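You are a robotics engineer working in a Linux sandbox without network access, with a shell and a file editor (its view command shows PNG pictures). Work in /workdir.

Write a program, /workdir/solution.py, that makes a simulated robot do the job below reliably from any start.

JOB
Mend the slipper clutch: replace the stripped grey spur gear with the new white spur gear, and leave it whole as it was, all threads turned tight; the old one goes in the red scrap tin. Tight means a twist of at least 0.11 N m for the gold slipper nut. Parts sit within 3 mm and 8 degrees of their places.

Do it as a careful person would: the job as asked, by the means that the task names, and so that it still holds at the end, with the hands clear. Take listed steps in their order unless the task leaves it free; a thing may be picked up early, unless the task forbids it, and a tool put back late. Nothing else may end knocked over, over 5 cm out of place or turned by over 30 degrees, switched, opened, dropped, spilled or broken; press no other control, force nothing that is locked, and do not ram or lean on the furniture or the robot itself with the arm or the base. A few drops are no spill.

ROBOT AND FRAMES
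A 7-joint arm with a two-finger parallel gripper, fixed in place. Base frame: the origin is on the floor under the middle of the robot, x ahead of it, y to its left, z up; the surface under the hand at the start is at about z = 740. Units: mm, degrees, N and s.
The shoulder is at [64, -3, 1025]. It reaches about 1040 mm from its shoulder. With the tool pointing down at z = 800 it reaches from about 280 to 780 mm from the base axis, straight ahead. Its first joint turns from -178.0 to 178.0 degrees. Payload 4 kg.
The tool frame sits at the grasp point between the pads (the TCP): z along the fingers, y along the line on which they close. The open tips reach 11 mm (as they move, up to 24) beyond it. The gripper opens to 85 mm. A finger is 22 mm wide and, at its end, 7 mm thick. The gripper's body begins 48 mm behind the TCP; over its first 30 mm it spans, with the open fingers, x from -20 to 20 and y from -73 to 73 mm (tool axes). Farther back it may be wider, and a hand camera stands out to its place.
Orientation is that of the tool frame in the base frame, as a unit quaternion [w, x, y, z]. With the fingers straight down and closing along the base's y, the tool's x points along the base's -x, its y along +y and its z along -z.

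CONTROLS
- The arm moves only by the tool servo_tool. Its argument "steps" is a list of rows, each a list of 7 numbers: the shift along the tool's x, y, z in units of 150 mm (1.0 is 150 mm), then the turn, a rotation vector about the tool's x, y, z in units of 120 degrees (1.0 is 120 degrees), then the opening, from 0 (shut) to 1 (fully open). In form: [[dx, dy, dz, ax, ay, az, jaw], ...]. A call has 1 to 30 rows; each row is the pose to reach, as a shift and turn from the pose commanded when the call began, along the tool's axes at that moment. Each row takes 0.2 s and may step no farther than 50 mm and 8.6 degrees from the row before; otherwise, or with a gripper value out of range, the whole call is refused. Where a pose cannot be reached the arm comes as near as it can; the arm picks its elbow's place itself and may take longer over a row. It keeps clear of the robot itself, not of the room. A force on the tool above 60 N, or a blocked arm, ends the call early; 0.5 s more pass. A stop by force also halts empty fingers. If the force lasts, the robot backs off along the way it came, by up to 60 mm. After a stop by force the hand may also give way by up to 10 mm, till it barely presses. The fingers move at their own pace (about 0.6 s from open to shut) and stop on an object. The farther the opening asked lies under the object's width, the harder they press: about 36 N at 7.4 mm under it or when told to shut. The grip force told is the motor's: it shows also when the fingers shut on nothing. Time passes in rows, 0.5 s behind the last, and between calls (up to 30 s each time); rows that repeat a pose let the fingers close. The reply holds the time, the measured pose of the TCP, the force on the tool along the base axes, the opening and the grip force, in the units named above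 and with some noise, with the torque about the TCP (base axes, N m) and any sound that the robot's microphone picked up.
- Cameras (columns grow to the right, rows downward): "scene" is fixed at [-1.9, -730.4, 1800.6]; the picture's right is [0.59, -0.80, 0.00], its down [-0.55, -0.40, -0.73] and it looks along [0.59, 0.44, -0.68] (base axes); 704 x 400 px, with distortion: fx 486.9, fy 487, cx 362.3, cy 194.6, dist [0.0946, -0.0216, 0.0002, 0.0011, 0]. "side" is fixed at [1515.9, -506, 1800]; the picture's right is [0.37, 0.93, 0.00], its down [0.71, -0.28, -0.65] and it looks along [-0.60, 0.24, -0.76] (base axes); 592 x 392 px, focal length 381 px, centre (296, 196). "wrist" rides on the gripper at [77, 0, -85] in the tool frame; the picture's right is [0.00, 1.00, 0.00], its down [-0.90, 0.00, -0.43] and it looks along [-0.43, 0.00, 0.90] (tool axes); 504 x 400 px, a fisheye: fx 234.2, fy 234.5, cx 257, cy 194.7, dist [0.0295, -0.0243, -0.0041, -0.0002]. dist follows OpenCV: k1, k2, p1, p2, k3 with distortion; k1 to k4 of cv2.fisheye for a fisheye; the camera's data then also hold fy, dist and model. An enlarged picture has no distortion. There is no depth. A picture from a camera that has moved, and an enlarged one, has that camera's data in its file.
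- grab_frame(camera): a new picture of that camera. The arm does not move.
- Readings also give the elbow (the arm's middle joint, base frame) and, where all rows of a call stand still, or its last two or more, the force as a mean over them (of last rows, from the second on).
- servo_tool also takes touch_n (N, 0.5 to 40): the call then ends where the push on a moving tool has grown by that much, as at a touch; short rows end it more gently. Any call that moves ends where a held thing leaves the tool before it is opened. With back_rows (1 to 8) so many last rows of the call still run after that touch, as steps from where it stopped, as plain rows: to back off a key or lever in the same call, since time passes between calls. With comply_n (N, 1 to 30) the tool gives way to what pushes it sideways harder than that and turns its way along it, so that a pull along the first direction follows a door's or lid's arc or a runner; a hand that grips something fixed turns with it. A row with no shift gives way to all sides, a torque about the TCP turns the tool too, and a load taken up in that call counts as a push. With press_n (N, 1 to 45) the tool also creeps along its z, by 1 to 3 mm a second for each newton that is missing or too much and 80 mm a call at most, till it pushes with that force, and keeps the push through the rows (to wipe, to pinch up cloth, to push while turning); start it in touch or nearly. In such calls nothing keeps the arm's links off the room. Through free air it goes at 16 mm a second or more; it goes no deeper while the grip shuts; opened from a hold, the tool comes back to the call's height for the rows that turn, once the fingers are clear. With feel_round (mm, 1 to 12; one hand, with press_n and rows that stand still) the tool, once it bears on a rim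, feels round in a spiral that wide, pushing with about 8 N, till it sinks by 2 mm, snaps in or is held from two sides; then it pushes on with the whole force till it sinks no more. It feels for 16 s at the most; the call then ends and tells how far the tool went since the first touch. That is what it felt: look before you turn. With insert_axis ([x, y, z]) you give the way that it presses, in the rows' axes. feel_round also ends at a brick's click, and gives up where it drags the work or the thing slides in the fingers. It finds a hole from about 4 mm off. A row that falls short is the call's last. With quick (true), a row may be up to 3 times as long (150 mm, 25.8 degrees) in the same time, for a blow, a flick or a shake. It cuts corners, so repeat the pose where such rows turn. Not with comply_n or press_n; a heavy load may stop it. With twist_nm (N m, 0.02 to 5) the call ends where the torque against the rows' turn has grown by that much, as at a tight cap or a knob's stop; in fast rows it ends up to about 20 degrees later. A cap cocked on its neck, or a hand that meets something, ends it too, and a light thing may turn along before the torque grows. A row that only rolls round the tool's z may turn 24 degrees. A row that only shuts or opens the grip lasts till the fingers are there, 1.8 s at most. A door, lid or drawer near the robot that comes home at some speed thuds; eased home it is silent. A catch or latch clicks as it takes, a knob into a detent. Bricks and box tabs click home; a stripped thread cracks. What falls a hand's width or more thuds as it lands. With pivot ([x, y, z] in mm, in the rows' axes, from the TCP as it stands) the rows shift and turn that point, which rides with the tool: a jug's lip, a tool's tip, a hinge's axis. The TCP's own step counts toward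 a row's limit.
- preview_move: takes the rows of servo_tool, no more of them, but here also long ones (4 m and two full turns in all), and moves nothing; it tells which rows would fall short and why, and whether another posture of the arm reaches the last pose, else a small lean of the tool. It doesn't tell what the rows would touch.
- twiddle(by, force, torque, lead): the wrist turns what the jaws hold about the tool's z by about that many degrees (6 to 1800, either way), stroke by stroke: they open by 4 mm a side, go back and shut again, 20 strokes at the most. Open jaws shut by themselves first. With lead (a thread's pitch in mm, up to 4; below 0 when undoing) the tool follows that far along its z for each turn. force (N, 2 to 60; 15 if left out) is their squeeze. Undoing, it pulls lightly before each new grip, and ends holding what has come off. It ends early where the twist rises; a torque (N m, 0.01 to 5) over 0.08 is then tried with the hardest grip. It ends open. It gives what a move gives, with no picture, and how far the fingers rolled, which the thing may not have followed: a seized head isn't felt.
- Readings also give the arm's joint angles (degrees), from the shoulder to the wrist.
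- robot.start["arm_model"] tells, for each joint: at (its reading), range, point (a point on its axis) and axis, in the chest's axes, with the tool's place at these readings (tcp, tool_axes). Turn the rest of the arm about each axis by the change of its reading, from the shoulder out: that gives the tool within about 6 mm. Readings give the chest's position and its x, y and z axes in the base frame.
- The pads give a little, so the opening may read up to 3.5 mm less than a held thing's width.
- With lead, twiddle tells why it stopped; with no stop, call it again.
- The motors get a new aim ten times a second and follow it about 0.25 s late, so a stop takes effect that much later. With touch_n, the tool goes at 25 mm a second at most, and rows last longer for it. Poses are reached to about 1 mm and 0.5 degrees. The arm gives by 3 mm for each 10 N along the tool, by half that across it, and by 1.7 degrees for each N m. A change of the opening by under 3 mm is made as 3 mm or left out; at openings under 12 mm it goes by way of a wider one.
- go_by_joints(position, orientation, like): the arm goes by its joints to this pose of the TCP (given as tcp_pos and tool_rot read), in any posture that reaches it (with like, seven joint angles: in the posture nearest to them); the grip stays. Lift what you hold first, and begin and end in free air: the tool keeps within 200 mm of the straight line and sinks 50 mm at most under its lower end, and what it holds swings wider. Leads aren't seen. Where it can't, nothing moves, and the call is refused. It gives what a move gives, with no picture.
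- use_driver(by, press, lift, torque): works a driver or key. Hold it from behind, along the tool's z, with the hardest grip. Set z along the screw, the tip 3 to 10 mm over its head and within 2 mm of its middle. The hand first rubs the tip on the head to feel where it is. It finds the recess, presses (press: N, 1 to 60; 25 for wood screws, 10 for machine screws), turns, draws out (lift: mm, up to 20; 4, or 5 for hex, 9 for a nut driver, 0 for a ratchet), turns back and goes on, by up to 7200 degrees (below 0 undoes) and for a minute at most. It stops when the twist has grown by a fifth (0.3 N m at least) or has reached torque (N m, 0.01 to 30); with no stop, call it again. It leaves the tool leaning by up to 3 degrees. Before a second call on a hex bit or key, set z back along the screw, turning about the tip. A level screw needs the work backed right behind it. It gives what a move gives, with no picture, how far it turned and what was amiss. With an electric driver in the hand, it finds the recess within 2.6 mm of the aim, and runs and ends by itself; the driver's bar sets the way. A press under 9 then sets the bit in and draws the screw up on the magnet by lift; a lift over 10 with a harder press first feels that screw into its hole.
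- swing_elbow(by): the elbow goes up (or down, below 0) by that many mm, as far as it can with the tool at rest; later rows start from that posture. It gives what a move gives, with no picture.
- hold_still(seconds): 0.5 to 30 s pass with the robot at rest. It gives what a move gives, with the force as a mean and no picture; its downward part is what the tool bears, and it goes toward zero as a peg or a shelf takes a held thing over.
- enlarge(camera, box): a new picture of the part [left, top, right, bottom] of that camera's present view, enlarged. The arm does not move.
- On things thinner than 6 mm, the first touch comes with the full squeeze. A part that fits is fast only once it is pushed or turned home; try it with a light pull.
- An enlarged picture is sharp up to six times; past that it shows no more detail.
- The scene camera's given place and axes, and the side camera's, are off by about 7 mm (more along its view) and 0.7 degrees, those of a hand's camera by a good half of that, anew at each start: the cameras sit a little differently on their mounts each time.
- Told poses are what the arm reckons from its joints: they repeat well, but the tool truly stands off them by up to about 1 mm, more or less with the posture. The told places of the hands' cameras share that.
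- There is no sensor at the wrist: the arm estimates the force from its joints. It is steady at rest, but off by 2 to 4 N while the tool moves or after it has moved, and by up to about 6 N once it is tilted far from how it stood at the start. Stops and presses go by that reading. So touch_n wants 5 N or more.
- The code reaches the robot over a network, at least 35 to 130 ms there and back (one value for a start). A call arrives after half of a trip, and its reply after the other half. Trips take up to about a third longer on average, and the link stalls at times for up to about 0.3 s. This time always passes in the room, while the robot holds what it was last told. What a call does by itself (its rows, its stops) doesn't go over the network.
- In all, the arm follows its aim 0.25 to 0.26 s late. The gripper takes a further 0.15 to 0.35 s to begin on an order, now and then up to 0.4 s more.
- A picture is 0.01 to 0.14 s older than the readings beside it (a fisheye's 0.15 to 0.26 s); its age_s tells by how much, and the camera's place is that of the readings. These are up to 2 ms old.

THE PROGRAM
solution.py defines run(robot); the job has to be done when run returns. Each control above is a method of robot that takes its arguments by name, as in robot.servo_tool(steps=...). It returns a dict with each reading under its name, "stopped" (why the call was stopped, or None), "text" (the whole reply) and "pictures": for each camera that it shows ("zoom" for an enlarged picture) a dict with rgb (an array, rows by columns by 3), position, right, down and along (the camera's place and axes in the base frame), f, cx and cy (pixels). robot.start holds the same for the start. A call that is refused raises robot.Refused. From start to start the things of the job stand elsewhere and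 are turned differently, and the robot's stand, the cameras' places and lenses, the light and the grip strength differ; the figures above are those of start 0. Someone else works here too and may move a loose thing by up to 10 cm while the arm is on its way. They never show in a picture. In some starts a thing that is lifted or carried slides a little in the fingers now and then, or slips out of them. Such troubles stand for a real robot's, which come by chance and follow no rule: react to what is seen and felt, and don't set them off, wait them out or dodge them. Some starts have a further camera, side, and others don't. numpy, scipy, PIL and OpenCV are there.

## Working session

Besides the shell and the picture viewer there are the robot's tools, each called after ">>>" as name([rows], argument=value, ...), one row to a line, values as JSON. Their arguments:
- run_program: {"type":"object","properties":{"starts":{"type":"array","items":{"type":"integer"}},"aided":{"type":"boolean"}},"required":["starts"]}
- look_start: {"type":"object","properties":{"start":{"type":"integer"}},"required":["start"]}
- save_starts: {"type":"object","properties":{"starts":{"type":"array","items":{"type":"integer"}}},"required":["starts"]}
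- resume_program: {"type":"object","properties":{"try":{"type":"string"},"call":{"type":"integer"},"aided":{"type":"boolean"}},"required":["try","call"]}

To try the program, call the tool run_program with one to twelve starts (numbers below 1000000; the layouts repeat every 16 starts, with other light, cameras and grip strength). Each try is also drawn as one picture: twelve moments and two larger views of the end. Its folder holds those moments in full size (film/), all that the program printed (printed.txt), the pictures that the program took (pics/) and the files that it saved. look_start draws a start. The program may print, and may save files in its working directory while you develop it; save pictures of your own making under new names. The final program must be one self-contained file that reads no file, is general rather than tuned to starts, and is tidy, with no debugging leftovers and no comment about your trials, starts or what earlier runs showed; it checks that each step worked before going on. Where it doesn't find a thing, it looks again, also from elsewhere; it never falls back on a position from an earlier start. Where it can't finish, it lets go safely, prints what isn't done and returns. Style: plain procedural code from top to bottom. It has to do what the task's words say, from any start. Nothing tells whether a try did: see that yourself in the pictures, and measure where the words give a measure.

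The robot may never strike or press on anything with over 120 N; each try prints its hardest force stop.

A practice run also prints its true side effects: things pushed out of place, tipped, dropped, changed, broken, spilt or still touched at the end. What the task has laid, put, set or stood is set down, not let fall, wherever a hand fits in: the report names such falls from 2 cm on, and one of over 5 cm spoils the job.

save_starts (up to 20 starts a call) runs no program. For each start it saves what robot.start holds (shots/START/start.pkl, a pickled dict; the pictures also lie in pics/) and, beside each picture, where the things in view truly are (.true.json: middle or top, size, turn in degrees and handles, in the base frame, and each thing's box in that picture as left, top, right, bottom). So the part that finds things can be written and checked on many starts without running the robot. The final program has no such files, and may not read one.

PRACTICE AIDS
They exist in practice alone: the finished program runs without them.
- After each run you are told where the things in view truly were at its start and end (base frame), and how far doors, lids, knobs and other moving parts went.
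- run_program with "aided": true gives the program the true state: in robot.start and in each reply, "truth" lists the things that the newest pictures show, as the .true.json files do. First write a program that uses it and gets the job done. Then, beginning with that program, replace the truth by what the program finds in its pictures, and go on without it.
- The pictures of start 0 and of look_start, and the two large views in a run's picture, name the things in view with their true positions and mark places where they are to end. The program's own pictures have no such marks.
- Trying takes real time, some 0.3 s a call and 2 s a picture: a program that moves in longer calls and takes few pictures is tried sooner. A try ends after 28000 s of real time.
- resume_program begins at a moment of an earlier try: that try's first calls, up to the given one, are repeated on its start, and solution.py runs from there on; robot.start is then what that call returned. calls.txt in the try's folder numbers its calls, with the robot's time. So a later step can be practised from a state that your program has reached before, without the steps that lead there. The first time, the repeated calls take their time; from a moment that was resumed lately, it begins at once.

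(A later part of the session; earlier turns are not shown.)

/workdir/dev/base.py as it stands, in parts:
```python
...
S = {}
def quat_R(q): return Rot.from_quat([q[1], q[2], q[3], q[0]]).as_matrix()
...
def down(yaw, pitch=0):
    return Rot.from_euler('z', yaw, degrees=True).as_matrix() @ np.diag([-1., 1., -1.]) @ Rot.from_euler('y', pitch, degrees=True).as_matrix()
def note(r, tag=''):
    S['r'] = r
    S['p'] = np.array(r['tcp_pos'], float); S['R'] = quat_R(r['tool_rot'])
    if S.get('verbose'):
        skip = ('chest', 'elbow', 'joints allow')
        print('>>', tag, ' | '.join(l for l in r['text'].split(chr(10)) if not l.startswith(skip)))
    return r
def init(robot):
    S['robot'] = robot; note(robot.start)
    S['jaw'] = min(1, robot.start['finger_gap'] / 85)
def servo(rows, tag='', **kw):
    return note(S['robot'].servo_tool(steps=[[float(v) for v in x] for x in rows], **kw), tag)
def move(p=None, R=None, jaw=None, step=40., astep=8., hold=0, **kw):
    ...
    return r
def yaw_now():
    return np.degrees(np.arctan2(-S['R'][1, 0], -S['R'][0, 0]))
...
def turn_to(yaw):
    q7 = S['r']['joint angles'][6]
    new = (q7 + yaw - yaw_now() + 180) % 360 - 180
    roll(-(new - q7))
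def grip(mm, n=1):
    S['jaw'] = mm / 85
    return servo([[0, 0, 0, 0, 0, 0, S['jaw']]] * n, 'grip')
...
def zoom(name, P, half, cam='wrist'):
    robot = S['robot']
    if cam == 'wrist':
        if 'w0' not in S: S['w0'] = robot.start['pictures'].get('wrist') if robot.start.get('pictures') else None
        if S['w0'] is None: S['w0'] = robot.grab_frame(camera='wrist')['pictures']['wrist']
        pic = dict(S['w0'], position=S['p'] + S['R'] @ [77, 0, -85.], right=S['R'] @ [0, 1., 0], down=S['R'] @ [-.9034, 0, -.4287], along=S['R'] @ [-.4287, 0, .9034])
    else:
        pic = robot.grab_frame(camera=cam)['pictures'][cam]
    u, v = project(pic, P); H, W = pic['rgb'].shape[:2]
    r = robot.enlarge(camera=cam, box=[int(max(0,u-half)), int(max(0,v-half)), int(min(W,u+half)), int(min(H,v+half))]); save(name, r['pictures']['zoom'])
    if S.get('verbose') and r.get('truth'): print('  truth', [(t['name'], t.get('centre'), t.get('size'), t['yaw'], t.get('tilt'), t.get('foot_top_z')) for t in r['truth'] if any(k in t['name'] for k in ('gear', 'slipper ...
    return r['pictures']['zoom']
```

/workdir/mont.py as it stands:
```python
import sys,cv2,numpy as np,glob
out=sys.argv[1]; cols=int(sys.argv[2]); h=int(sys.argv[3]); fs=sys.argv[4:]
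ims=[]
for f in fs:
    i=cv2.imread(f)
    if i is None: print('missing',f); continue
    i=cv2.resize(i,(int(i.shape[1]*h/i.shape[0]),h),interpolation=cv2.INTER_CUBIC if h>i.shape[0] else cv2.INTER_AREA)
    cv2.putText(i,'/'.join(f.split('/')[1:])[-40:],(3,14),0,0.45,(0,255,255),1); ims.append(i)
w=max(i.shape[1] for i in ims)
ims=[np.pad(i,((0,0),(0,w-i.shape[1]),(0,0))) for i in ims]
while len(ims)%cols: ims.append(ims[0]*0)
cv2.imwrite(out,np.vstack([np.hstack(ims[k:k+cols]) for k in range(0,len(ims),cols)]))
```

```bash
cd /workdir; cut -c1-260 runs/005_start0/printed.txt | grep -v truth | head -40; python3 mont.py m.png 4 500 runs/005_start0/{cov1,peg1,cov2,cov3,cov4,cov5,cov6,cov7}.png
```

```text
>> roll time: 3.1 | tcp_pos: [326.5, 323.9, 1037.8] | tool_rot: [0.001, 1.0, -0.004, 0.003] | wrist_force: [1.4, 0.5, 0.3] | moment: [-0.13, 0.36, -0.02] | finger_gap: 85.1 | gripper_force: 0.0 | joint angles: [101.8, 41.5, 95.3, 90.9, -41.1, 92.6, -7.6]
>> [562. 433. 950.] time: 5.1 | tcp_pos: [559.6, 434.1, 947.7] | tool_rot: [0.001, 1.0, 0.003, -0.005] | wrist_force: [1.9, 2.5, -0.4] | moment: [-0.51, 0.41, -0.01] | finger_gap: 85.1 | gripper_force: 0.2 | joint angles: [56.6, 64.3, 72.3, 35.4, -61.2, 101.8,
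>> [562. 433. 950.] time: 5.9 | tcp_pos: [562.5, 433.9, 950.9] | tool_rot: [-0.001, 1.0, 0.0, 0.003] | wrist_force: [-0.3, 1.7, 0.4] | moment: [-0.34, 0.19, -0.13] | finger_gap: 85.1 | gripper_force: 0.0 | joint angles: [56.9, 64.0, 72.5, 35.9, -60.9, 101.1, -
>> [562. 433. 950.] time: 6.7 | tcp_pos: [562.4, 432.0, 949.3] | tool_rot: [0.0, 1.0, 0.0, 0.001] | wrist_force: [0.3, 1.3, 0.3] | moment: [-0.29, 0.3, -0.09] | finger_gap: 85.1 | gripper_force: 0.1 | joint angles: [57.0, 64.0, 72.5, 36.4, -60.8, 101.0, -21.7]
>> [562. 433. 950.] time: 7.4 | tcp_pos: [561.8, 433.0, 950.4] | tool_rot: [0.0, 1.0, 0.0, 0.001] | wrist_force: [0.6, -0.2, -0.8] | moment: [-0.05, 0.29, -0.11] | finger_gap: 85.1 | gripper_force: 0.0 | joint angles: [57.0, 63.9, 72.4, 36.1, -60.8, 101.1, -22
>> [562. 433. 890.] time: 8.5 | tcp_pos: [561.7, 434.2, 889.3] | tool_rot: [0.002, 1.0, 0.0, -0.003] | wrist_force: [-0.1, -0.6, 0.6] | moment: [0.02, 0.03, -0.05] | finger_gap: 85.1 | gripper_force: 0.0 | joint angles: [59.5, 67.7, 72.1, 43.3, -61.9, 95.1, -1
>> [562. 433. 890.] time: 9.3 | tcp_pos: [561.9, 432.1, 890.9] | tool_rot: [-0.004, 1.0, 0.001, -0.002] | wrist_force: [0.6, 0.3, -0.3] | moment: [-0.13, 0.22, -0.11] | finger_gap: 85.1 | gripper_force: 0.1 | joint angles: [59.8, 67.2, 72.1, 44.9, -62.1, 94.3,
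>> [562. 433. 890.] time: 10.1 | tcp_pos: [562.3, 433.0, 889.3] | tool_rot: [0.002, 1.0, 0.0, 0.003] | wrist_force: [1.4, -0.1, 1.4] | moment: [-0.1, 0.33, -0.02] | finger_gap: 85.1 | gripper_force: 0.2 | joint angles: [60.1, 67.4, 72.3, 44.6, -61.6, 94.2, -18
>> [562. 433. 890.] time: 10.8 | tcp_pos: [562.1, 433.3, 889.7] | tool_rot: [-0.002, 1.0, 0.0, 0.0] | wrist_force: [0.1, -0.5, -0.1] | moment: [-0.01, 0.11, -0.06] | finger_gap: 85.1 | gripper_force: 0.1 | joint angles: [59.9, 67.3, 72.1, 44.8, -61.9, 94.2, -1
>> [562. 433. 950.] time: 11.9 | tcp_pos: [562.3, 432.5, 950.1] | tool_rot: [0.004, 1.0, 0.0, 0.0] | wrist_force: [2.6, 2.1, -0.7] | moment: [-0.35, 0.51, 0.0] | finger_gap: 85.1 | gripper_force: 0.0 | joint angles: [56.6, 63.9, 71.2, 35.3, -59.6, 101.2, -22.6
>> [562. 433. 950.] time: 12.6 | tcp_pos: [561.5, 434.0, 949.8] | tool_rot: [-0.001, 1.0, 0.0, -0.003] | wrist_force: [1.0, -0.2, 0.6] | moment: [-0.05, 0.28, 0.03] | finger_gap: 85.1 | gripper_force: 0.2 | joint angles: [56.4, 63.8, 70.8, 35.4, -59.8, 101.1, 
>> [562. 433. 950.] time: 13.4 | tcp_pos: [562.6, 432.5, 950.7] | tool_rot: [-0.004, 1.0, 0.0, 0.001] | wrist_force: [2.1, -0.9, 0.1] | moment: [0.01, 0.45, 0.0] | finger_gap: 85.1 | gripper_force: 0.1 | joint angles: [56.9, 63.4, 71.0, 36.7, -59.7, 100.4, -21
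>> [562. 433. 950.] time: 14.2 | tcp_pos: [561.3, 432.6, 949.6] | tool_rot: [0.004, 1.0, 0.0, 0.001] | wrist_force: [-0.1, 1.2, 0.1] | moment: [-0.18, 0.08, 0.03] | finger_gap: 85.1 | gripper_force: 0.1 | joint angles: [56.8, 63.8, 71.1, 35.8, -59.4, 100.9, -2
>> roll time: 16.1 | tcp_pos: [561.5, 433.6, 950.9] | tool_rot: [0.003, 0.705, 0.709, -0.001] | wrist_force: [1.0, -0.7, -0.3] | moment: [0.17, 0.29, -0.08] | finger_gap: 85.1 | gripper_force: 0.1 | joint angles: [43.2, 55.9, 8.7, 34.2, -6.8, 90.2, 52.0]
>> [562. 350. 900.] time: 17.2 | tcp_pos: [561.6, 349.6, 899.2] | tool_rot: [-0.001, 0.708, 0.706, -0.001] | wrist_force: [0.9, -0.4, 1.4] | moment: [0.0, 0.23, 0.06] | finger_gap: 85.1 | gripper_force: 0.1 | joint angles: [38.1, 48.1, 7.6, 60.0, -6.1, 72.4, 5
>> [562. 350. 900.] time: 18.2 | tcp_pos: [561.5, 349.9, 899.9] | tool_rot: [0.001, 0.708, 0.706, 0.001] | wrist_force: [1.9, -0.9, 0.1] | moment: [0.1, 0.35, -0.05] | finger_gap: 85.1 | gripper_force: 0.1 | joint angles: [38.2, 47.8, 7.7, 60.4, -6.0, 72.1, 58
>> [562. 350. 900.] time: 18.9 | tcp_pos: [562.3, 350.3, 899.5] | tool_rot: [0.0, 0.708, 0.706, 0.0] | wrist_force: [-0.3, 0.3, -0.2] | moment: [-0.11, 0.01, -0.02] | finger_gap: 85.1 | gripper_force: 0.1 | joint angles: [38.2, 48.1, 7.7, 60.0, -6.0, 72.3, 58.
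>> [562. 350. 900.] time: 19.7 | tcp_pos: [562.3, 350.1, 900.4] | tool_rot: [0.0, 0.708, 0.706, 0.0] | wrist_force: [0.2, 0.9, -1.3] | moment: [-0.21, 0.09, -0.03] | finger_gap: 85.1 | gripper_force: 0.0 | joint angles: [38.2, 48.0, 7.7, 59.9, -6.0, 72.4, 58.7
>> [562. 350. 950.] time: 20.7 | tcp_pos: [561.3, 349.3, 949.8] | tool_rot: [0.0, 0.705, 0.71, 0.0] | wrist_force: [1.4, 0.6, -0.7] | moment: [-0.06, 0.48, -0.09] | finger_gap: 85.1 | gripper_force: 0.0 | joint angles: [37.9, 45.8, 7.4, 55.1, -5.4, 79.4, 58.7]
>> [562. 350. 950.] time: 21.5 | tcp_pos: [562.2, 350.5, 950.2] | tool_rot: [0.001, 0.708, 0.707, 0.001] | wrist_force: [1.1, 0.6, 0.7] | moment: [-0.09, 0.46, -0.09] | finger_gap: 85.1 | gripper_force: 0.1 | joint angles: [37.9, 46.0, 7.5, 54.6, -5.5, 79.6, 5
>> [562. 350. 950.] time: 22.3 | tcp_pos: [563.0, 349.4, 949.9] | tool_rot: [0.0, 0.708, 0.707, 0.0] | wrist_force: [0.7, 1.5, -1.2] | moment: [-0.27, 0.39, -0.05] | finger_gap: 85.1 | gripper_force: 0.0 | joint angles: [37.8, 46.0, 7.5, 54.7, -5.5, 79.6, 58.3
>> [562. 350. 950.] time: 23.0 | tcp_pos: [561.4, 350.4, 950.3] | tool_rot: [0.001, 0.708, 0.707, 0.001] | wrist_force: [2.1, 0.1, 1.2] | moment: [-0.07, 0.47, -0.07] | finger_gap: 85.1 | gripper_force: 0.1 | joint angles: [38.0, 45.8, 7.5, 54.9, -5.4, 79.4, 5
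>> roll time: 24.9 | tcp_pos: [561.4, 350.3, 950.2] | tool_rot: [0.001, 1.0, 0.001, -0.004] | wrist_force: [1.7, 0.5, 1.4] | moment: [-0.22, 0.4, -0.04] | finger_gap: 85.1 | gripper_force: 0.1 | joint angles: [56.9, 54.6, 60.6, 55.3, -45.2, 90.5, -11.1]
>> [562. 433. 950.] time: 26.0 | tcp_pos: [561.9, 432.7, 949.7] | tool_rot: [0.001, 1.0, 0.002, 0.0] | wrist_force: [2.2, -0.6, -2.6] | moment: [0.07, 0.46, -0.01] | finger_gap: 85.1 | gripper_force: 0.0 | joint angles: [54.6, 60.7, 57.0, 35.8, -47.4, 96.9, -2
>> [562. 433. 950.] time: 26.8 | tcp_pos: [562.4, 433.3, 949.7] | tool_rot: [-0.001, 1.0, -0.002, -0.001] | wrist_force: [2.5, -0.5, 0.7] | moment: [0.0, 0.52, 0.0] | finger_gap: 85.1 | gripper_force: 0.1 | joint angles: [54.5, 60.7, 56.9, 35.5, -47.6, 97.0, -
>> [562. 433. 950.] time: 27.6 | tcp_pos: [561.5, 433.0, 951.0] | tool_rot: [-0.002, 1.0, -0.002, 0.0] | wrist_force: [2.5, -0.1, -0.4] | moment: [-0.05, 0.55, -0.07] | finger_gap: 85.1 | gripper_force: 0.0 | joint angles: [54.6, 60.5, 56.9, 35.9, -47.5, 96.9,
>> [562. 433. 950.] time: 28.3 | tcp_pos: [561.8, 432.5, 949.5] | tool_rot: [0.002, 1.0, 0.003, 0.002] | wrist_force: [0.2, 0.8, 1.1] | moment: [-0.21, 0.22, -0.05] | finger_gap: 85.1 | gripper_force: 0.1 | joint angles: [54.9, 60.6, 57.1, 36.0, -47.1, 96.7, -
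>> [562. 433. 858.] time: 30.3 | tcp_pos: [562.1, 433.6, 857.5] | tool_rot: [-0.002, 1.0, -0.002, -0.001] | wrist_force: [1.1, -0.3, 0.2] | moment: [0.02, 0.3, 0.06] | finger_gap: 85.1 | gripper_force: 0.0 | joint angles: [58.0, 65.1, 56.6, 47.1, -49.6, 85.5, 
>> [562. 433. 858.] time: 31.0 | tcp_pos: [562.6, 432.8, 859.0] | tool_rot: [0.002, 1.0, 0.003, 0.002] | wrist_force: [1.2, 1.0, -0.6] | moment: [-0.19, 0.39, 0.0] | finger_gap: 85.1 | gripper_force: 0.0 | joint angles: [58.1, 65.1, 56.8, 47.1, -49.2, 85.5, -1
>> [562. 433. 858.] time: 31.8 | tcp_pos: [561.3, 433.0, 857.8] | tool_rot: [-0.002, 1.0, -0.002, -0.001] | wrist_force: [2.2, 0.6, 0.4] | moment: [-0.07, 0.45, -0.05] | finger_gap: 85.1 | gripper_force: 0.0 | joint angles: [58.1, 64.9, 56.6, 47.6, -49.5, 85.3
>> [562. 433. 858.] time: 32.5 | tcp_pos: [562.3, 433.7, 858.2] | tool_rot: [-0.002, 1.0, -0.001, -0.001] | wrist_force: [1.8, 0.8, 1.2] | moment: [-0.14, 0.38, -0.05] | finger_gap: 85.1 | gripper_force: 0.1 | joint angles: [58.0, 65.0, 56.5, 47.1, -49.5, 85.5
>> grip time: 34.5 | tcp_pos: [562.0, 432.4, 858.3] | tool_rot: [0.003, 1.0, 0.002, 0.0] | wrist_force: [-0.9, -2.0, -2.4] | mean force: [-0.17, -1.03, -1.55] | moment: [-0.18, 0.27, -0.03] | finger_gap: 54.1 | gripper_force: 35.8 | joint angles: [58.0, 65.1, 
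>> [562.  432.4 861.3] time: 35.8 | tcp_pos: [562.0, 432.5, 858.3] | tool_rot: [0.004, 1.0, 0.003, 0.0] | wrist_force: [-0.2, -1.6, -5.0] | moment: [-0.14, 0.25, -0.01] | finger_gap: 54.1 | gripper_force: 35.4 | joint angles: [58.0, 65.1, 56.5, 46.8, -49.0, 85
>> [562.  432.5 861.3] time: 37.1 | tcp_pos: [562.6, 433.9, 863.8] | tool_rot: [0.004, 1.0, 0.004, 0.001] | wrist_force: [2.8, -0.2, -1.7] | moment: [-0.09, 0.52, 0.06] | finger_gap: 54.1 | gripper_force: 35.3 | joint angles: [57.9, 64.9, 56.6, 46.1, -48.9, 86
>> [562.6 433.9 868.8] time: 38.9 | tcp_pos: [562.5, 433.6, 868.8] | tool_rot: [0.004, 1.0, 0.003, 0.0] | wrist_force: [2.8, -1.5, -0.8] | moment: [0.21, 0.57, -0.05] | finger_gap: 54.1 | gripper_force: 34.7 | joint angles: [58.0, 64.9, 57.9, 45.6, -49.8, 87.4
>> [562.5 433.6 928.8] time: 40.8 | tcp_pos: [562.5, 432.8, 928.9] | tool_rot: [0.004, 1.0, 0.003, 0.0] | wrist_force: [2.3, -0.3, -0.3] | moment: [-0.04, 0.51, -0.09] | finger_gap: 54.1 | gripper_force: 35.1 | joint angles: [55.6, 61.8, 57.4, 38.4, -47.8, 94.
>> [562. 350. 930.] time: 42.1 | tcp_pos: [561.2, 350.0, 930.2] | tool_rot: [0.003, 1.0, 0.002, 0.0] | wrist_force: [0.2, 1.2, 0.1] | moment: [-0.24, 0.23, 0.03] | finger_gap: 54.1 | gripper_force: 35.3 | joint angles: [58.0, 55.5, 60.8, 58.3, -45.8, 87.4, -9.
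```

View /workdir/m.png

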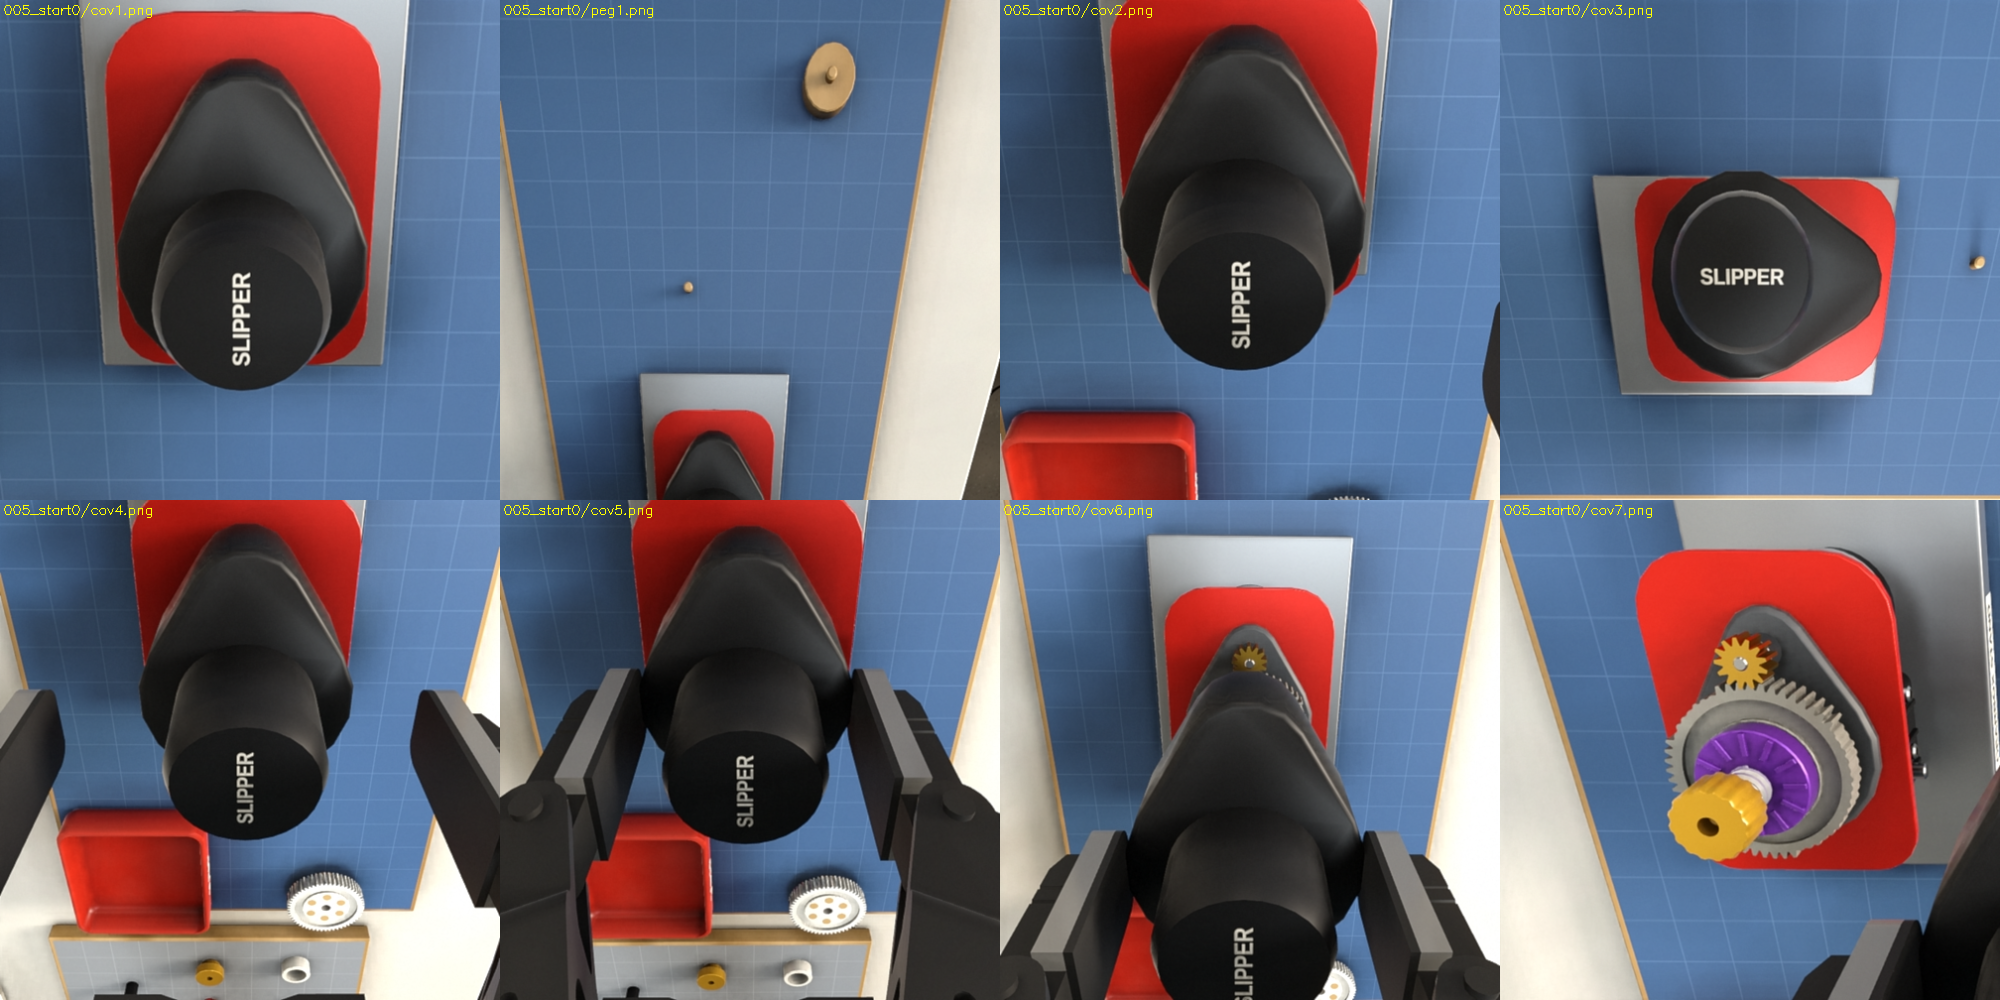

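```bash
cd /workdir; cat > dev/e1.py <<'E'
def run(robot):
    init(robot)
    turn_to(180)
    move([562, 350, 900], down(180))
    p0 = S['p'].copy(); R0 = S['R'].copy()
    def show(t):
        print(t, np.round(S['p'] - p0, 1), np.round(Rot.from_matrix(S['R'] @ R0.T).as_rotvec(degrees=True), 2), S['r']['joint angles'], S['r']['wrist_force'])
    for i in range(4):
        servo([[0,0,0,0,0,0,1]]); show('zero')
    for i in range(2):
        note(robot.hold_still(seconds=1)); show('hold')
    for i in range(8):
        servo([[0.2/150,0,0,0,0,0,1]]); show('x0.2')
    for i in range(8):
        servo([[0,0.2/150,0,0,0,0,1]]); show('y0.2')
    for i in range(6):
        servo([[0,0,1/150,0,0,0,1]]); show('z1')
    for i in range(4):
        servo([[0,0,k/150,0,0,0,1] for k in range(1,6)]); show('z5')
    for i in range(4):
        servo([[0,0,k/150,0,0,0,1] for k in range(-1,-6,-1)]+[[0,0,-5/150,0,0,0,1]]*3); show('z-5 hold')
    for i in range(4):
        servo([[0,0,k/150,0,0,0,1] for k in range(1,6)], touch_n=8); show('z5 touch')
    for i in range(3):
        servo([[0,0,k*10/150,0,0,0,1] for k in range(1,6)]); show('z50')
        servo([[0,0,-k*10/150,0,0,0,1] for k in range(1,6)]); show('z-50')
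E
cat dev/base.py dev/e1.py > solution.py
```

```text
(no output)
```

>>> run_program(starts=[0], aided=true)

```text
start 0: the program ran to its end; ended at 59 s after 48 calls; force stops 0; side effects: none; picture: runs/006_start0/film.png
truly, at the start (base frame, mm): new white spur gear middle [350.0, 385.0, 761.0], turned 0.0 degrees; black gear cover middle [569.0, 433.0, 843.0], turned 0.0 degrees; red scrap tin top [374.0, 495.0, 754.0], turned 0.0 degrees; white spring divider middle [262.0, 398.0, 753.0], turned 0.0 degrees; short blue spring middle [209.0, 398.0, 758.0], turned 0.0 degrees; gold spring cup middle [262.0, 458.0, 754.0], turned 0.0 degrees; long red spring middle [209.0, 458.0, 765.0], turned 0.0 degrees; red scrap tin middle [374.0, 495.0, 759.0], turned 0.0 degrees; gold shock body middle [155.0, 455.0, 767.0], turned 0.0 degrees; black rod end middle [235.0, 516.0, 761.0], turned 0.0 degrees; test gearbox middle [562.0, 433.0, 804.0], turned 0.0 degrees; blue parts board middle [562.0, 433.0, 751.0], turned 0.0 degrees; shock stand middle [52.0, 458.0, 767.0], turned 0.0 degrees; grey parts board middle [52.0, 458.0, 753.0], turned 0.0 degrees
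truly, at the end (base frame, mm): new white spur gear middle [350.0, 385.0, 761.0], turned 0.0 degrees; black gear cover middle [569.0, 433.0, 843.0], turned 0.0 degrees; red scrap tin top [374.0, 495.0, 754.0], turned 0.0 degrees; test gearbox middle [562.0, 433.0, 804.0], turned 0.0 degrees; blue parts board middle [562.0, 433.0, 751.0], turned 0.0 degrees; red scrap tin middle [374.0, 495.0, 759.0], turned 0.0 degrees; white spring divider middle [262.0, 398.0, 753.0], turned 0.0 degrees; gold spring cup middle [262.0, 458.0, 754.0], turned 0.0 degrees; slipper clutch leaflet middle [533.0, 715.0, 873.0], turned -3.0 degrees; short blue spring middle [209.0, 398.0, 758.0], turned 0.0 degrees; black rod end middle [235.0, 516.0, 761.0], turned 0.0 degrees; long red spring middle [209.0, 458.0, 765.0], turned 0.0 degrees; gold shock body middle [155.0, 455.0, 767.0], turned 0.0 degrees
0.12 -0.11 -0.  ] [61.0, 62.5, 73.1, 61.3, -58.0, 89.9, -3.5] [0.5, 1.6, 0.7]
z1 [ 2.3 -1.1 -2.2] [ 0.23 -0.11 -0.  ] [61.1, 62.6, 73.0, 61.4, -58.1, 89.8, -3.4] [1.1, 1.1, 0.6]
z1 [ 2.4 -1.1 -3.4] [ 0.23 -0.11 -0.  ] [61.1, 62.7, 72.9, 61.6, -58.1, 89.6, -3.4] [2.8, 2.7, 0.2]
z1 [ 2.4 -1.2 -3.4] [ 0.12 -0.11 -0.  ] [61.1, 62.7, 73.0, 61.6, -58.1, 89.6, -3.4] [3.0, 2.8, 0.2]
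z1 [ 1.6 -0.1 -5.2] [ 0.12 -0.11 -0.  ] [61.2, 62.8, 72.9, 61.7, -58.1, 89.4, -3.4] [2.4, -0.3, 0.0]
z1 [ 2.2 -1.2 -5.6] [ 0.12 -0.11 -0.  ] [61.1, 62.8, 72.8, 61.8, -58.1, 89.4, -3.3] [2.0, 0.3, 0.6]
z5 [  1.8  -1.3 -11.1] [ 0.12 -0.11 -0.  ] [61.3, 63.1, 72.6, 62.3, -58.3, 88.7, -3.1] [1.6, 0.2, 1.1]
z5 [  2.2  -1.2 -15.7] [ 0.23 -0.11 -0.  ] [61.3, 63.3, 72.3, 62.7, -58.4, 88.2, -2.9] [1.8, 0.0, 1.3]
z5 [  1.8  -1.1 -20.9] [ 0.12 -0.11 -0.  ] [61.4, 63.7, 72.0, 63.1, -58.5, 87.6, -2.8] [1.2, 0.9, 1.6]
z5 [  2.1  -1.3 -26.1] [ 0.12 -0.11 -0.  ] [61.4, 64.0, 71.8, 63.5, -58.7, 87.1, -2.6] [0.7, 0.4, -0.4]
z-5 hold [  2.1  -1.1 -20.6] [ 0.23 -0.11 -0.  ] [61.3, 63.5, 71.9, 63.1, -58.3, 87.5, -2.8] [2.1, 0.4, 0.0]
z-5 hold [  1.7  -1.3 -16.3] [ 0.12 -0.11 -0.  ] [61.3, 63.2, 71.9, 62.8, -58.0, 87.9, -3.0] [1.1, -0.5, -0.2]
z-5 hold [  1.6  -1.3 -11.1] [ 0.12 -0.11 -0.  ] [61.2, 62.8, 72.0, 62.5, -57.7, 88.3, -3.2] [1.2, 0.6, 1.1]
z-5 hold [ 1.7 -0.6 -6.1] [ 0.12 -0.11 -0.  ] [61.1, 62.4, 72.0, 61.9, -57.4, 88.8, -3.6] [2.2, 0.0, -1.2]
z5 touch [  1.6  -0.9 -11. ] [ 0.12 -0.11 -0.  ] [61.4, 63.3, 73.0, 62.3, -58.7, 89.0, -3.0] [0.5, 0.2, 1.2]
z5 touch [  2.   -0.7 -15.9] [ 0.12 -0.11 -0.  ] [61.4, 63.6, 72.8, 62.7, -58.8, 88.4, -2.8] [3.1, 0.2, 0.2]
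z5 touch [  1.5  -0.8 -21.2] [ 0.12 -0.11 -0.  ] [61.5, 63.8, 72.5, 63.2, -58.9, 87.8, -2.6] [1.4, 0.1, 0.6]
z5 touch [  1.8  -1.  -26.1] [ 0.23 -0.11 -0.  ] [61.5, 64.1, 72.2, 63.5, -59.1, 87.3, -2.4] [0.1, -2.0, 0.8]
z50 [  2.6  -1.3 -65.2] [ 2.18 -0.56  0.34] [61.8, 66.2, 70.4, 68.2, -62.3, 82.1, 1.2] [-2.3, -3.0, 16.4]
z-50 [  1.5  -0.9 -25. ] [ 0.23 -0.11 -0.  ] [61.6, 64.1, 72.5, 63.6, -59.2, 87.4, -2.4] [0.6, 0.9, 0.0]
z50 [  2.5  -1.2 -65. ] [ 2.18 -0.56  0.34] [61.8, 66.2, 70.5, 68.0, -62.4, 82.2, 1.2] [-2.3, -4.8, 16.7]
z-50 [  1.2  -1.1 -26.1] [ 0.12 -0.11 -0.  ] [61.7, 64.2, 72.5, 63.7, -59.2, 87.3, -2.3] [0.7, 1.2, -0.7]
z50 [  2.6  -1.  -65.2] [ 2.18 -0.68  0.34] [61.9, 66.3, 70.7, 68.1, -62.6, 82.2, 1.3] [-2.1, -3.1, 18.0]
z-50 [  1.4  -1.4 -26.2] [ 0.23  0.   -0.  ] [61.3, 63.8, 71.5, 63.5, -58.4, 87.0, -2.6] [0.8, -0.4, 0.5]
```

```bash
cd /workdir; cat runs/006_start0/printed.txt
```

```text
zero [-0.3  0.1  0.2] [ 0.23 -0.11 -0.  ] [61.5, 62.4, 73.3, 61.7, -58.0, 89.9, -3.5] [1.6, 1.6, -0.4]
zero [-0.3  0.   0.2] [ 0.23 -0.11 -0.  ] [61.5, 62.4, 73.3, 61.7, -58.0, 89.9, -3.5] [1.6, 1.6, -0.4]
zero [-0.4  0.   0.1] [ 0.12 -0.11 -0.  ] [61.5, 62.4, 73.3, 61.7, -58.0, 89.9, -3.5] [1.7, 1.6, -0.4]
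zero [-0.4  0.   0.1] [ 0.12 -0.11 -0.  ] [61.5, 62.4, 73.3, 61.7, -58.0, 89.9, -3.5] [1.6, 1.5, -0.3]
hold [-0.4  0.   0.1] [ 0.12 -0.11 -0.  ] [61.5, 62.4, 73.3, 61.7, -58.0, 89.9, -3.5] [1.6, 1.6, -0.4]
hold [-0.4  0.   0.1] [ 0.12 -0.11 -0.  ] [61.5, 62.4, 73.3, 61.7, -58.0, 89.9, -3.5] [1.6, 1.6, -0.4]
x0.2 [0.7 0.8 0. ] [ 0.12 -0.11 -0.  ] [61.3, 62.5, 73.2, 61.4, -58.1, 90.0, -3.7] [0.4, 1.6, -1.0]
x0.2 [0.6 0.8 0.1] [ 0.12 -0.11 -0.  ] [61.4, 62.5, 73.2, 61.4, -58.1, 90.0, -3.7] [0.5, 1.6, -1.0]
x0.2 [0.7 0.8 0.2] [ 0.12 -0.11 -0.  ] [61.4, 62.5, 73.2, 61.4, -58.1, 90.0, -3.7] [0.4, 1.6, -1.0]
x0.2 [0.6 0.8 0.1] [ 0.12 -0.11 -0.  ] [61.4, 62.5, 73.2, 61.4, -58.1, 90.0, -3.7] [0.3, 1.6, -1.0]
x0.2 [0.7 0.8 0.1] [ 0.12 -0.11 -0.  ] [61.4, 62.5, 73.2, 61.4, -58.1, 90.0, -3.7] [0.3, 1.5, -1.0]
x0.2 [1.9 0.4 0. ] [ 0.12 -0.11 -0.  ] [61.1, 62.5, 73.1, 61.0, -58.1, 90.1, -3.8] [2.5, 1.4, 0.7]
x0.2 [1.8 0.5 0. ] [ 0.12 -0.11 -0.  ] [61.1, 62.5, 73.1, 61.1, -58.1, 90.1, -3.8] [2.4, 1.4, 0.7]
x0.2 [1.9 0.5 0.1] [ 0.12 -0.11 -0.  ] [61.1, 62.5, 73.1, 61.0, -58.1, 90.1, -3.8] [2.5, 1.4, 0.7]
y0.2 [1.8 0.5 0.1] [ 0.12 -0.11 -0.  ] [61.1, 62.5, 73.1, 61.0, -58.1, 90.1, -3.8] [2.5, 1.3, 0.8]
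y0.2 [1.8 0.5 0.1] [ 0.12 -0.11 -0.  ] [61.1, 62.5, 73.1, 61.0, -58.1, 90.1, -3.8] [2.4, 1.5, 0.7]
y0.2 [1.9 0.5 0.1] [ 0.12 -0.11 -0.  ] [61.1, 62.5, 73.1, 61.0, -58.1, 90.1, -3.8] [2.4, 1.5, 0.6]
y0.2 [1.8 0.5 0.1] [ 0.12 -0.11 -0.  ] [61.1, 62.5, 73.1, 61.1, -58.1, 90.1, -3.8] [2.4, 1.4, 0.6]
y0.2 [ 1.8 -0.3  0.4] [ 0.23 -0.11 -0.  ] [61.1, 62.4, 73.1, 61.3, -58.0, 90.0, -3.6] [1.7, 1.5, 1.2]
y0.2 [ 1.7 -0.2 -0.1] [ 0.12 -0.11 -0.  ] [61.1, 62.5, 73.1, 61.3, -58.0, 90.0, -3.6] [1.9, 1.4, 1.0]
y0.2 [ 1.7 -0.2 -0.1] [ 0.12 -0.11 -0.  ] [61.1, 62.5, 73.1, 61.3, -58.0, 90.0, -3.6] [1.9, 1.4, 1.0]
y0.2 [ 1.7 -0.2  0. ] [ 0.12 -0.11 -0.  ] [61.1, 62.5, 73.1, 61.3, -58.0, 90.0, -3.6] [1.9, 1.4, 1.0]
z1 [ 2.6 -1.3 -1.3] [ 0.12 -0.11 -0.  ] [61.0, 62.5, 73.1, 61.3, -58.0, 89.9, -3.5] [0.5, 1.6, 0.7]
z1 [ 2.3 -1.1 -2.2] [ 0.23 -0.11 -0.  ] [61.1, 62.6, 73.0, 61.4, -58.1, 89.8, -3.4] [1.1, 1.1, 0.6]
z1 [ 2.4 -1.1 -3.4] [ 0.23 -0.11 -0.  ] [61.1, 62.7, 72.9, 61.6, -58.1, 89.6, -3.4] [2.8, 2.7, 0.2]
z1 [ 2.4 -1.2 -3.4] [ 0.12 -0.11 -0.  ] [61.1, 62.7, 73.0, 61.6, -58.1, 89.6, -3.4] [3.0, 2.8, 0.2]
z1 [ 1.6 -0.1 -5.2] [ 0.12 -0.11 -0.  ] [61.2, 62.8, 72.9, 61.7, -58.1, 89.4, -3.4] [2.4, -0.3, 0.0]
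z1 [ 2.2 -1.2 -5.6] [ 0.12 -0.11 -0.  ] [61.1, 62.8, 72.8, 61.8, -58.1, 89.4, -3.3] [2.0, 0.3, 0.6]
z5 [  1.8  -1.3 -11.1] [ 0.12 -0.11 -0.  ] [61.3, 63.1, 72.6, 62.3, -58.3, 88.7, -3.1] [1.6, 0.2, 1.1]
z5 [  2.2  -1.2 -15.7] [ 0.23 -0.11 -0.  ] [61.3, 63.3, 72.3, 62.7, -58.4, 88.2, -2.9] [1.8, 0.0, 1.3]
z5 [  1.8  -1.1 -20.9] [ 0.12 -0.11 -0.  ] [61.4, 63.7, 72.0, 63.1, -58.5, 87.6, -2.8] [1.2, 0.9, 1.6]
z5 [  2.1  -1.3 -26.1] [ 0.12 -0.11 -0.  ] [61.4, 64.0, 71.8, 63.5, -58.7, 87.1, -2.6] [0.7, 0.4, -0.4]
z-5 hold [  2.1  -1.1 -20.6] [ 0.23 -0.11 -0.  ] [61.3, 63.5, 71.9, 63.1, -58.3, 87.5, -2.8] [2.1, 0.4, 0.0]
z-5 hold [  1.7  -1.3 -16.3] [ 0.12 -0.11 -0.  ] [61.3, 63.2, 71.9, 62.8, -58.0, 87.9, -3.0] [1.1, -0.5, -0.2]
z-5 hold [  1.6  -1.3 -11.1] [ 0.12 -0.11 -0.  ] [61.2, 62.8, 72.0, 62.5, -57.7, 88.3, -3.2] [1.2, 0.6, 1.1]
z-5 hold [ 1.7 -0.6 -6.1] [ 0.12 -0.11 -0.  ] [61.1, 62.4, 72.0, 61.9, -57.4, 88.8, -3.6] [2.2, 0.0, -1.2]
z5 touch [  1.6  -0.9 -11. ] [ 0.12 -0.11 -0.  ] [61.4, 63.3, 73.0, 62.3, -58.7, 89.0, -3.0] [0.5, 0.2, 1.2]
z5 touch [  2.   -0.7 -15.9] [ 0.12 -0.11 -0.  ] [61.4, 63.6, 72.8, 62.7, -58.8, 88.4, -2.8] [3.1, 0.2, 0.2]
z5 touch [  1.5  -0.8 -21.2] [ 0.12 -0.11 -0.  ] [61.5, 63.8, 72.5, 63.2, -58.9, 87.8, -2.6] [1.4, 0.1, 0.6]
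z5 touch [  1.8  -1.  -26.1] [ 0.23 -0.11 -0.  ] [61.5, 64.1, 72.2, 63.5, -59.1, 87.3, -2.4] [0.1, -2.0, 0.8]
z50 [  2.6  -1.3 -65.2] [ 2.18 -0.56  0.34] [61.8, 66.2, 70.4, 68.2, -62.3, 82.1, 1.2] [-2.3, -3.0, 16.4]
z-50 [  1.5  -0.9 -25. ] [ 0.23 -0.11 -0.  ] [61.6, 64.1, 72.5, 63.6, -59.2, 87.4, -2.4] [0.6, 0.9, 0.0]
z50 [  2.5  -1.2 -65. ] [ 2.18 -0.56  0.34] [61.8, 66.2, 70.5, 68.0, -62.4, 82.2, 1.2] [-2.3, -4.8, 16.7]
z-50 [  1.2  -1.1 -26.1] [ 0.12 -0.11 -0.  ] [61.7, 64.2, 72.5, 63.7, -59.2, 87.3, -2.3] [0.7, 1.2, -0.7]
z50 [  2.6  -1.  -65.2] [ 2.18 -0.68  0.34] [61.9, 66.3, 70.7, 68.1, -62.6, 82.2, 1.3] [-2.1, -3.1, 18.0]
z-50 [  1.4  -1.4 -26.2] [ 0.23  0.   -0.  ] [61.3, 63.8, 71.5, 63.5, -58.4, 87.0, -2.6] [0.8, -0.4, 0.5]
```

```bash
cd /workdir; python3 - <<'E'
s=open('dev/base.py').read()
a=s.index('def note'); b=s.index('def yaw_now')
s=s[:a]+'''def note(r, tag='', fresh=True):
    S['r'] = r
    S['p'] = np.array(r['tcp_pos'], float); S['R'] = quat_R(r['tool_rot'])
    if fresh: S['cp'] = S['p'].copy(); S['cR'] = S['R'].copy(); S['n'] = 1
    if S.get('verbose'):
        skip = ('chest', 'elbow', 'joints allow', 'joint angles', 'tool_rot')
        e = Rot.from_matrix(S['R'] @ down(0).T).as_euler('ZYX', degrees=True)
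        print('>>', tag, ' | '.join(l for l in r['text'].split(chr(10)) if not l.startswith(skip)), '| ypr', np.round(e, 1), 'q7', r['joint angles'][6])
    return r
def init(robot):
    S['robot'] = robot; note(robot.start)
    S['jaw'] = min(1, robot.start['finger_gap'] / 85)
def servo(rows, tag='', **kw):
    r = S['robot'].servo_tool(steps=[[float(v) for v in x] for x in rows], **kw)
    fresh = bool(r['stopped']) or any(k.startswith('out of reach') for k in r) or any(k in kw for k in ('press_n', 'comply_n'))
    note(r, tag, fresh)
    if not fresh:
        d = np.array(rows[-1][:3]) * 150; a = np.array(rows[-1][3:6]) * 120
        S['cp'] = S['cp'] + S['cR'] @ d; S['cR'] = S['cR'] @ Rot.from_rotvec(a, degrees=True).as_matrix()
        if np.linalg.norm(d) > 1.5 and np.linalg.norm(S['p'] - S['cp']) < 2.5 and np.linalg.norm(r['wrist_force']) < 5:
            S['n'] = min(S['n'] + 1, 6); g = 1 / S['n']
            S['cp'] += g * (S['p'] - S['cp'])
            S['cR'] = S['cR'] @ Rot.from_rotvec(g * Rot.from_matrix(S['cR'].T @ S['R']).as_rotvec()).as_matrix()
    return r
def move(p=None, R=None, jaw=None, step=40., astep=8., hold=0, **kw):
    p = S['cp'] if p is None else np.array(p, float)
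    R = S['cR'] if R is None else R
    jaw = S['jaw'] if jaw is None else jaw / 85
    while True:
        d = S['cR'].T @ (p - S['cp']); a = Rot.from_matrix(S['cR'].T @ R).as_rotvec(degrees=True)
        n = max(1, int(np.ceil(max(np.linalg.norm(d) / step, np.linalg.norm(a) / astep))))
        m = min(n, 30 - hold)
        rows = [[*(d * (i + 1) / n / 150), *(a * (i + 1) / n / 120), jaw] for i in range(m)]
        rows += [rows[-1]] * hold
        r = servo(rows, str(np.round(p, 1)), **kw); S['jaw'] = jaw
        if m == n or r['stopped']: return r
goto = move
'''+s[b:]
s=s.replace("""print('  truth', [(t['name'], t.get('centre'), t.get('size'), t['yaw'], t.get('tilt'), t.get('foot_top_z'))""","""print('  truth', [(t['name'][-6:], t.get('centre'), t['yaw'], t.get('tilt'), t.get('foot_top_z'))""")
s+='''
def ext(gap):
    return 11 + 57.15 * (np.cos(np.arcsin(-0.094 + gap / 114.3)) - 0.7615)
def twiddle(**kw):
    r = note(S['robot'].twiddle(**kw), 'twiddle ' + str(kw)); S['jaw'] = r['finger_gap'] / 85 if r['gripper_force'] < 3 else max(0, r['finger_gap'] - 3) / 85
    return r
'''
open('dev/base.py','w').write(s)
E
cat > dev/e1.py <<'E'
def run(robot):
    init(robot); S['verbose']=1
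    turn_to(180); D = down(180)
    move([562, 433, 950], D, jaw=55)
    move([562, 433, 872], D, step=15)
    grip(0)
    move([562, 433, 882], D, step=2)
    move([562, 433, 950], D, step=15)
    move([440, 365, 950], D)
    move([440, 365, 815], D, step=20)
    move([440, 365, 795], D, step=1, touch_n=6)
    grip(55)
    move([440, 365, 950], D)
    zoom('c1', [440,365,780], 60)
    move([562, 433, 950], D, jaw=30)
    move([562, 433, 900], D)
    zoom('n1', [562,433,850], 45)
    move([562, 433, 877.5], D, step=10)
    zoom('n2', [562,433,850], 60)
    for i in range(3):
        r = twiddle(by=-360, lead=-0.7, force=30)
        zoom('n3_%d' % i, [562,433,850], 60)
E
cat dev/base.py dev/e1.py > solution.py
cat > last.sh <<'E'
#!/bin/bash
d=$(ls -d runs/* | tail -1); echo $d; cut -c1-${1:-330} $d/printed.txt
E
chmod +x last.sh
```

```text
(no output)
```

>>> run_program(starts=[0], aided=true)

```text
start 0: the program ran to its end; ended at 133 s after 23 calls; force stops 0; side effects: none; picture: runs/007_start0/film.png
truly, at the start (base frame, mm): new white spur gear middle [350.0, 385.0, 761.0], turned 0.0 degrees; black gear cover middle [569.0, 433.0, 843.0], turned 0.0 degrees; red scrap tin top [374.0, 495.0, 754.0], turned 0.0 degrees; white spring divider middle [262.0, 398.0, 753.0], turned 0.0 degrees; short blue spring middle [209.0, 398.0, 758.0], turned 0.0 degrees; gold spring cup middle [262.0, 458.0, 754.0], turned 0.0 degrees; long red spring middle [209.0, 458.0, 765.0], turned 0.0 degrees; red scrap tin middle [374.0, 495.0, 759.0], turned 0.0 degrees; gold shock body middle [155.0, 455.0, 767.0], turned 0.0 degrees; black rod end middle [235.0, 516.0, 761.0], turned 0.0 degrees; test gearbox middle [562.0, 433.0, 804.0],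 turned 0.0 degrees; blue parts board middle [562.0, 433.0, 751.0], turned 0.0 degrees; shock stand middle [52.0, 458.0, 767.0], turned 0.0 degrees; grey parts board middle [52.0, 458.0, 753.0], turned 0.0 degrees
truly, at the end (base frame, mm): new white spur gear middle [350.0, 385.0, 761.0], turned 0.0 degrees; purple pressure plate middle [562.0, 433.0, 837.0], turned 0.0 degrees; slipper spring middle [562.0, 433.0, 846.0], turned 0.0 degrees; gold slipper nut middle [562.0, 433.0, 859.0], turned 0.0 degrees; black gear cover middle [446.0, 365.0, 775.0], turned -4.0 degrees; stripped grey spur gear middle [562.0, 433.0, 831.0], turned 0.0 degrees; red scrap tin top [374.0, 495.0, 754.0], turned 0.0 degrees; test gearbox middle [562.0, 433.0, 804.0], turned 0.0 degrees; blue parts board middle [562.0, 433.0, 751.0], turned 0.0 degrees; red scrap tin middle [374.0, 495.0, 759.0], turned 0.0 degrees; slipper clutch leaflet middle [533.0, 715.0, 873.0], turned -3.0 degrees; long red spring middle [209.0, 458.0, 765.0], turned 0.0 degrees; gold shock body middle [155.0, 455.0, 767.0], turned 0.0 degrees
 | wrist_force: [0.8, 1.4, 0.5] | moment: [-0.38, 0.32, 0.03] | finger_gap: 30.1 | gripper_force: 0.1 | ypr [ 1.8e+02 -2.0e-01  1.0e-01] q7 -17.5
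  truth [('r gear', [350.0, 385.0, 761.0], 0.0, 0, [758.0, 764.0]), (' plate', [562.0, 433.0, 837.0], 0.0, 0, [834.0, 840.0]), ('spring', [562.0, 433.0, 846.0], 0.0, 0, [840.0, 852.0]), ('er nut', [562.0, 433.0, 857.0], 0.0, 0, [852.0, 862.0]), (' cover', [446.0, 365.0, 775.0], -4.0, 0, [750.0, 800.0]), ('r gear', [562.0, 433.0, 831.0], 0.0, 0, [828.0, 834.0])]
>> twiddle {'by': -360, 'lead': -0.7, 'force': 30} time: 59.3 | tcp_pos: [563.0, 432.2, 877.3] | wrist_force: [0.6, 0.5, 0.3] | mean force: [0.62, 0.47, 0.22] | moment: [-0.21, 0.35, 0.02] | finger_gap: 25.9 | gripper_force: 0.1 | fingers rolled: -360.0 | strokes: 3 | ypr [ 0.1 -0.1 -0. ] q7 146.3
  truth [('r gear', [350.0, 385.0, 761.0], 0.0, 0, [758.0, 764.0]), (' plate', [562.0, 433.0, 837.0], 0.0, 0, [834.0, 840.0]), ('spring', [562.0, 433.0, 846.0], 0.0, 0, [840.0, 852.0]), ('er nut', [562.0, 433.0, 858.0], 1.0, 0, [853.0, 863.0]), (' cover', [446.0, 365.0, 775.0], -4.0, 0, [750.0, 800.0]), ('r gear', [562.0, 433.0, 831.0], 0.0, 0, [828.0, 834.0])]
>> twiddle {'by': -360, 'lead': -0.7, 'force': 30} time: 96.3 | tcp_pos: [562.4, 432.0, 877.9] | wrist_force: [0.5, -1.1, -0.2] | mean force: [0.55, -1.11, -0.33] | moment: [0.12, 0.28, -0.07] | finger_gap: 25.9 | gripper_force: 0.0 | fingers rolled: -360.0 | strokes: 3 | ypr [-0.  -0.1  0.3] q7 137.4
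  truth [('r gear', [350.0, 385.0, 761.0], 0.0, 0, [758.0, 764.0]), (' plate', [562.0, 433.0, 837.0], 0.0, 0, [834.0, 840.0]), ('spring', [562.0, 433.0, 846.0], 0.0, 0, [840.0, 852.0]), ('er nut', [562.0, 433.0, 859.0], 0.0, 0, [854.0, 864.0]), (' cover', [446.0, 365.0, 775.0], -4.0, 0, [750.0, 800.0]), ('r gear', [562.0, 433.0, 831.0], 0.0, 0, [828.0, 834.0])]
>> twiddle {'by': -360, 'lead': -0.7, 'force': 30} time: 133.4 | tcp_pos: [562.3, 431.8, 878.8] | wrist_force: [2.1, 0.3, 0.5] | mean force: [2.07, 0.39, 0.38] | moment: [-0.24, 0.31, 0.0] | finger_gap: 25.9 | gripper_force: 0.0 | fingers rolled: -360.0 | strokes: 3 | ypr [0.  0.1 0.1] q7 133.0
  truth [('r gear', [350.0, 385.0, 761.0], 0.0, 0, [758.0, 764.0]), (' plate', [562.0, 433.0, 837.0], 0.0, 0, [834.0, 840.0]), ('spring', [562.0, 433.0, 846.0], 0.0, 0, [840.0, 852.0]), ('er nut', [562.0, 433.0, 859.0], 0.0, 0, [854.0, 864.0]), (' cover', [446.0, 365.0, 775.0], -4.0, 0, [750.0, 800.0]), ('r gear', [562.0, 433.0, 831.0], 0.0, 0, [828.0, 834.0])]
```

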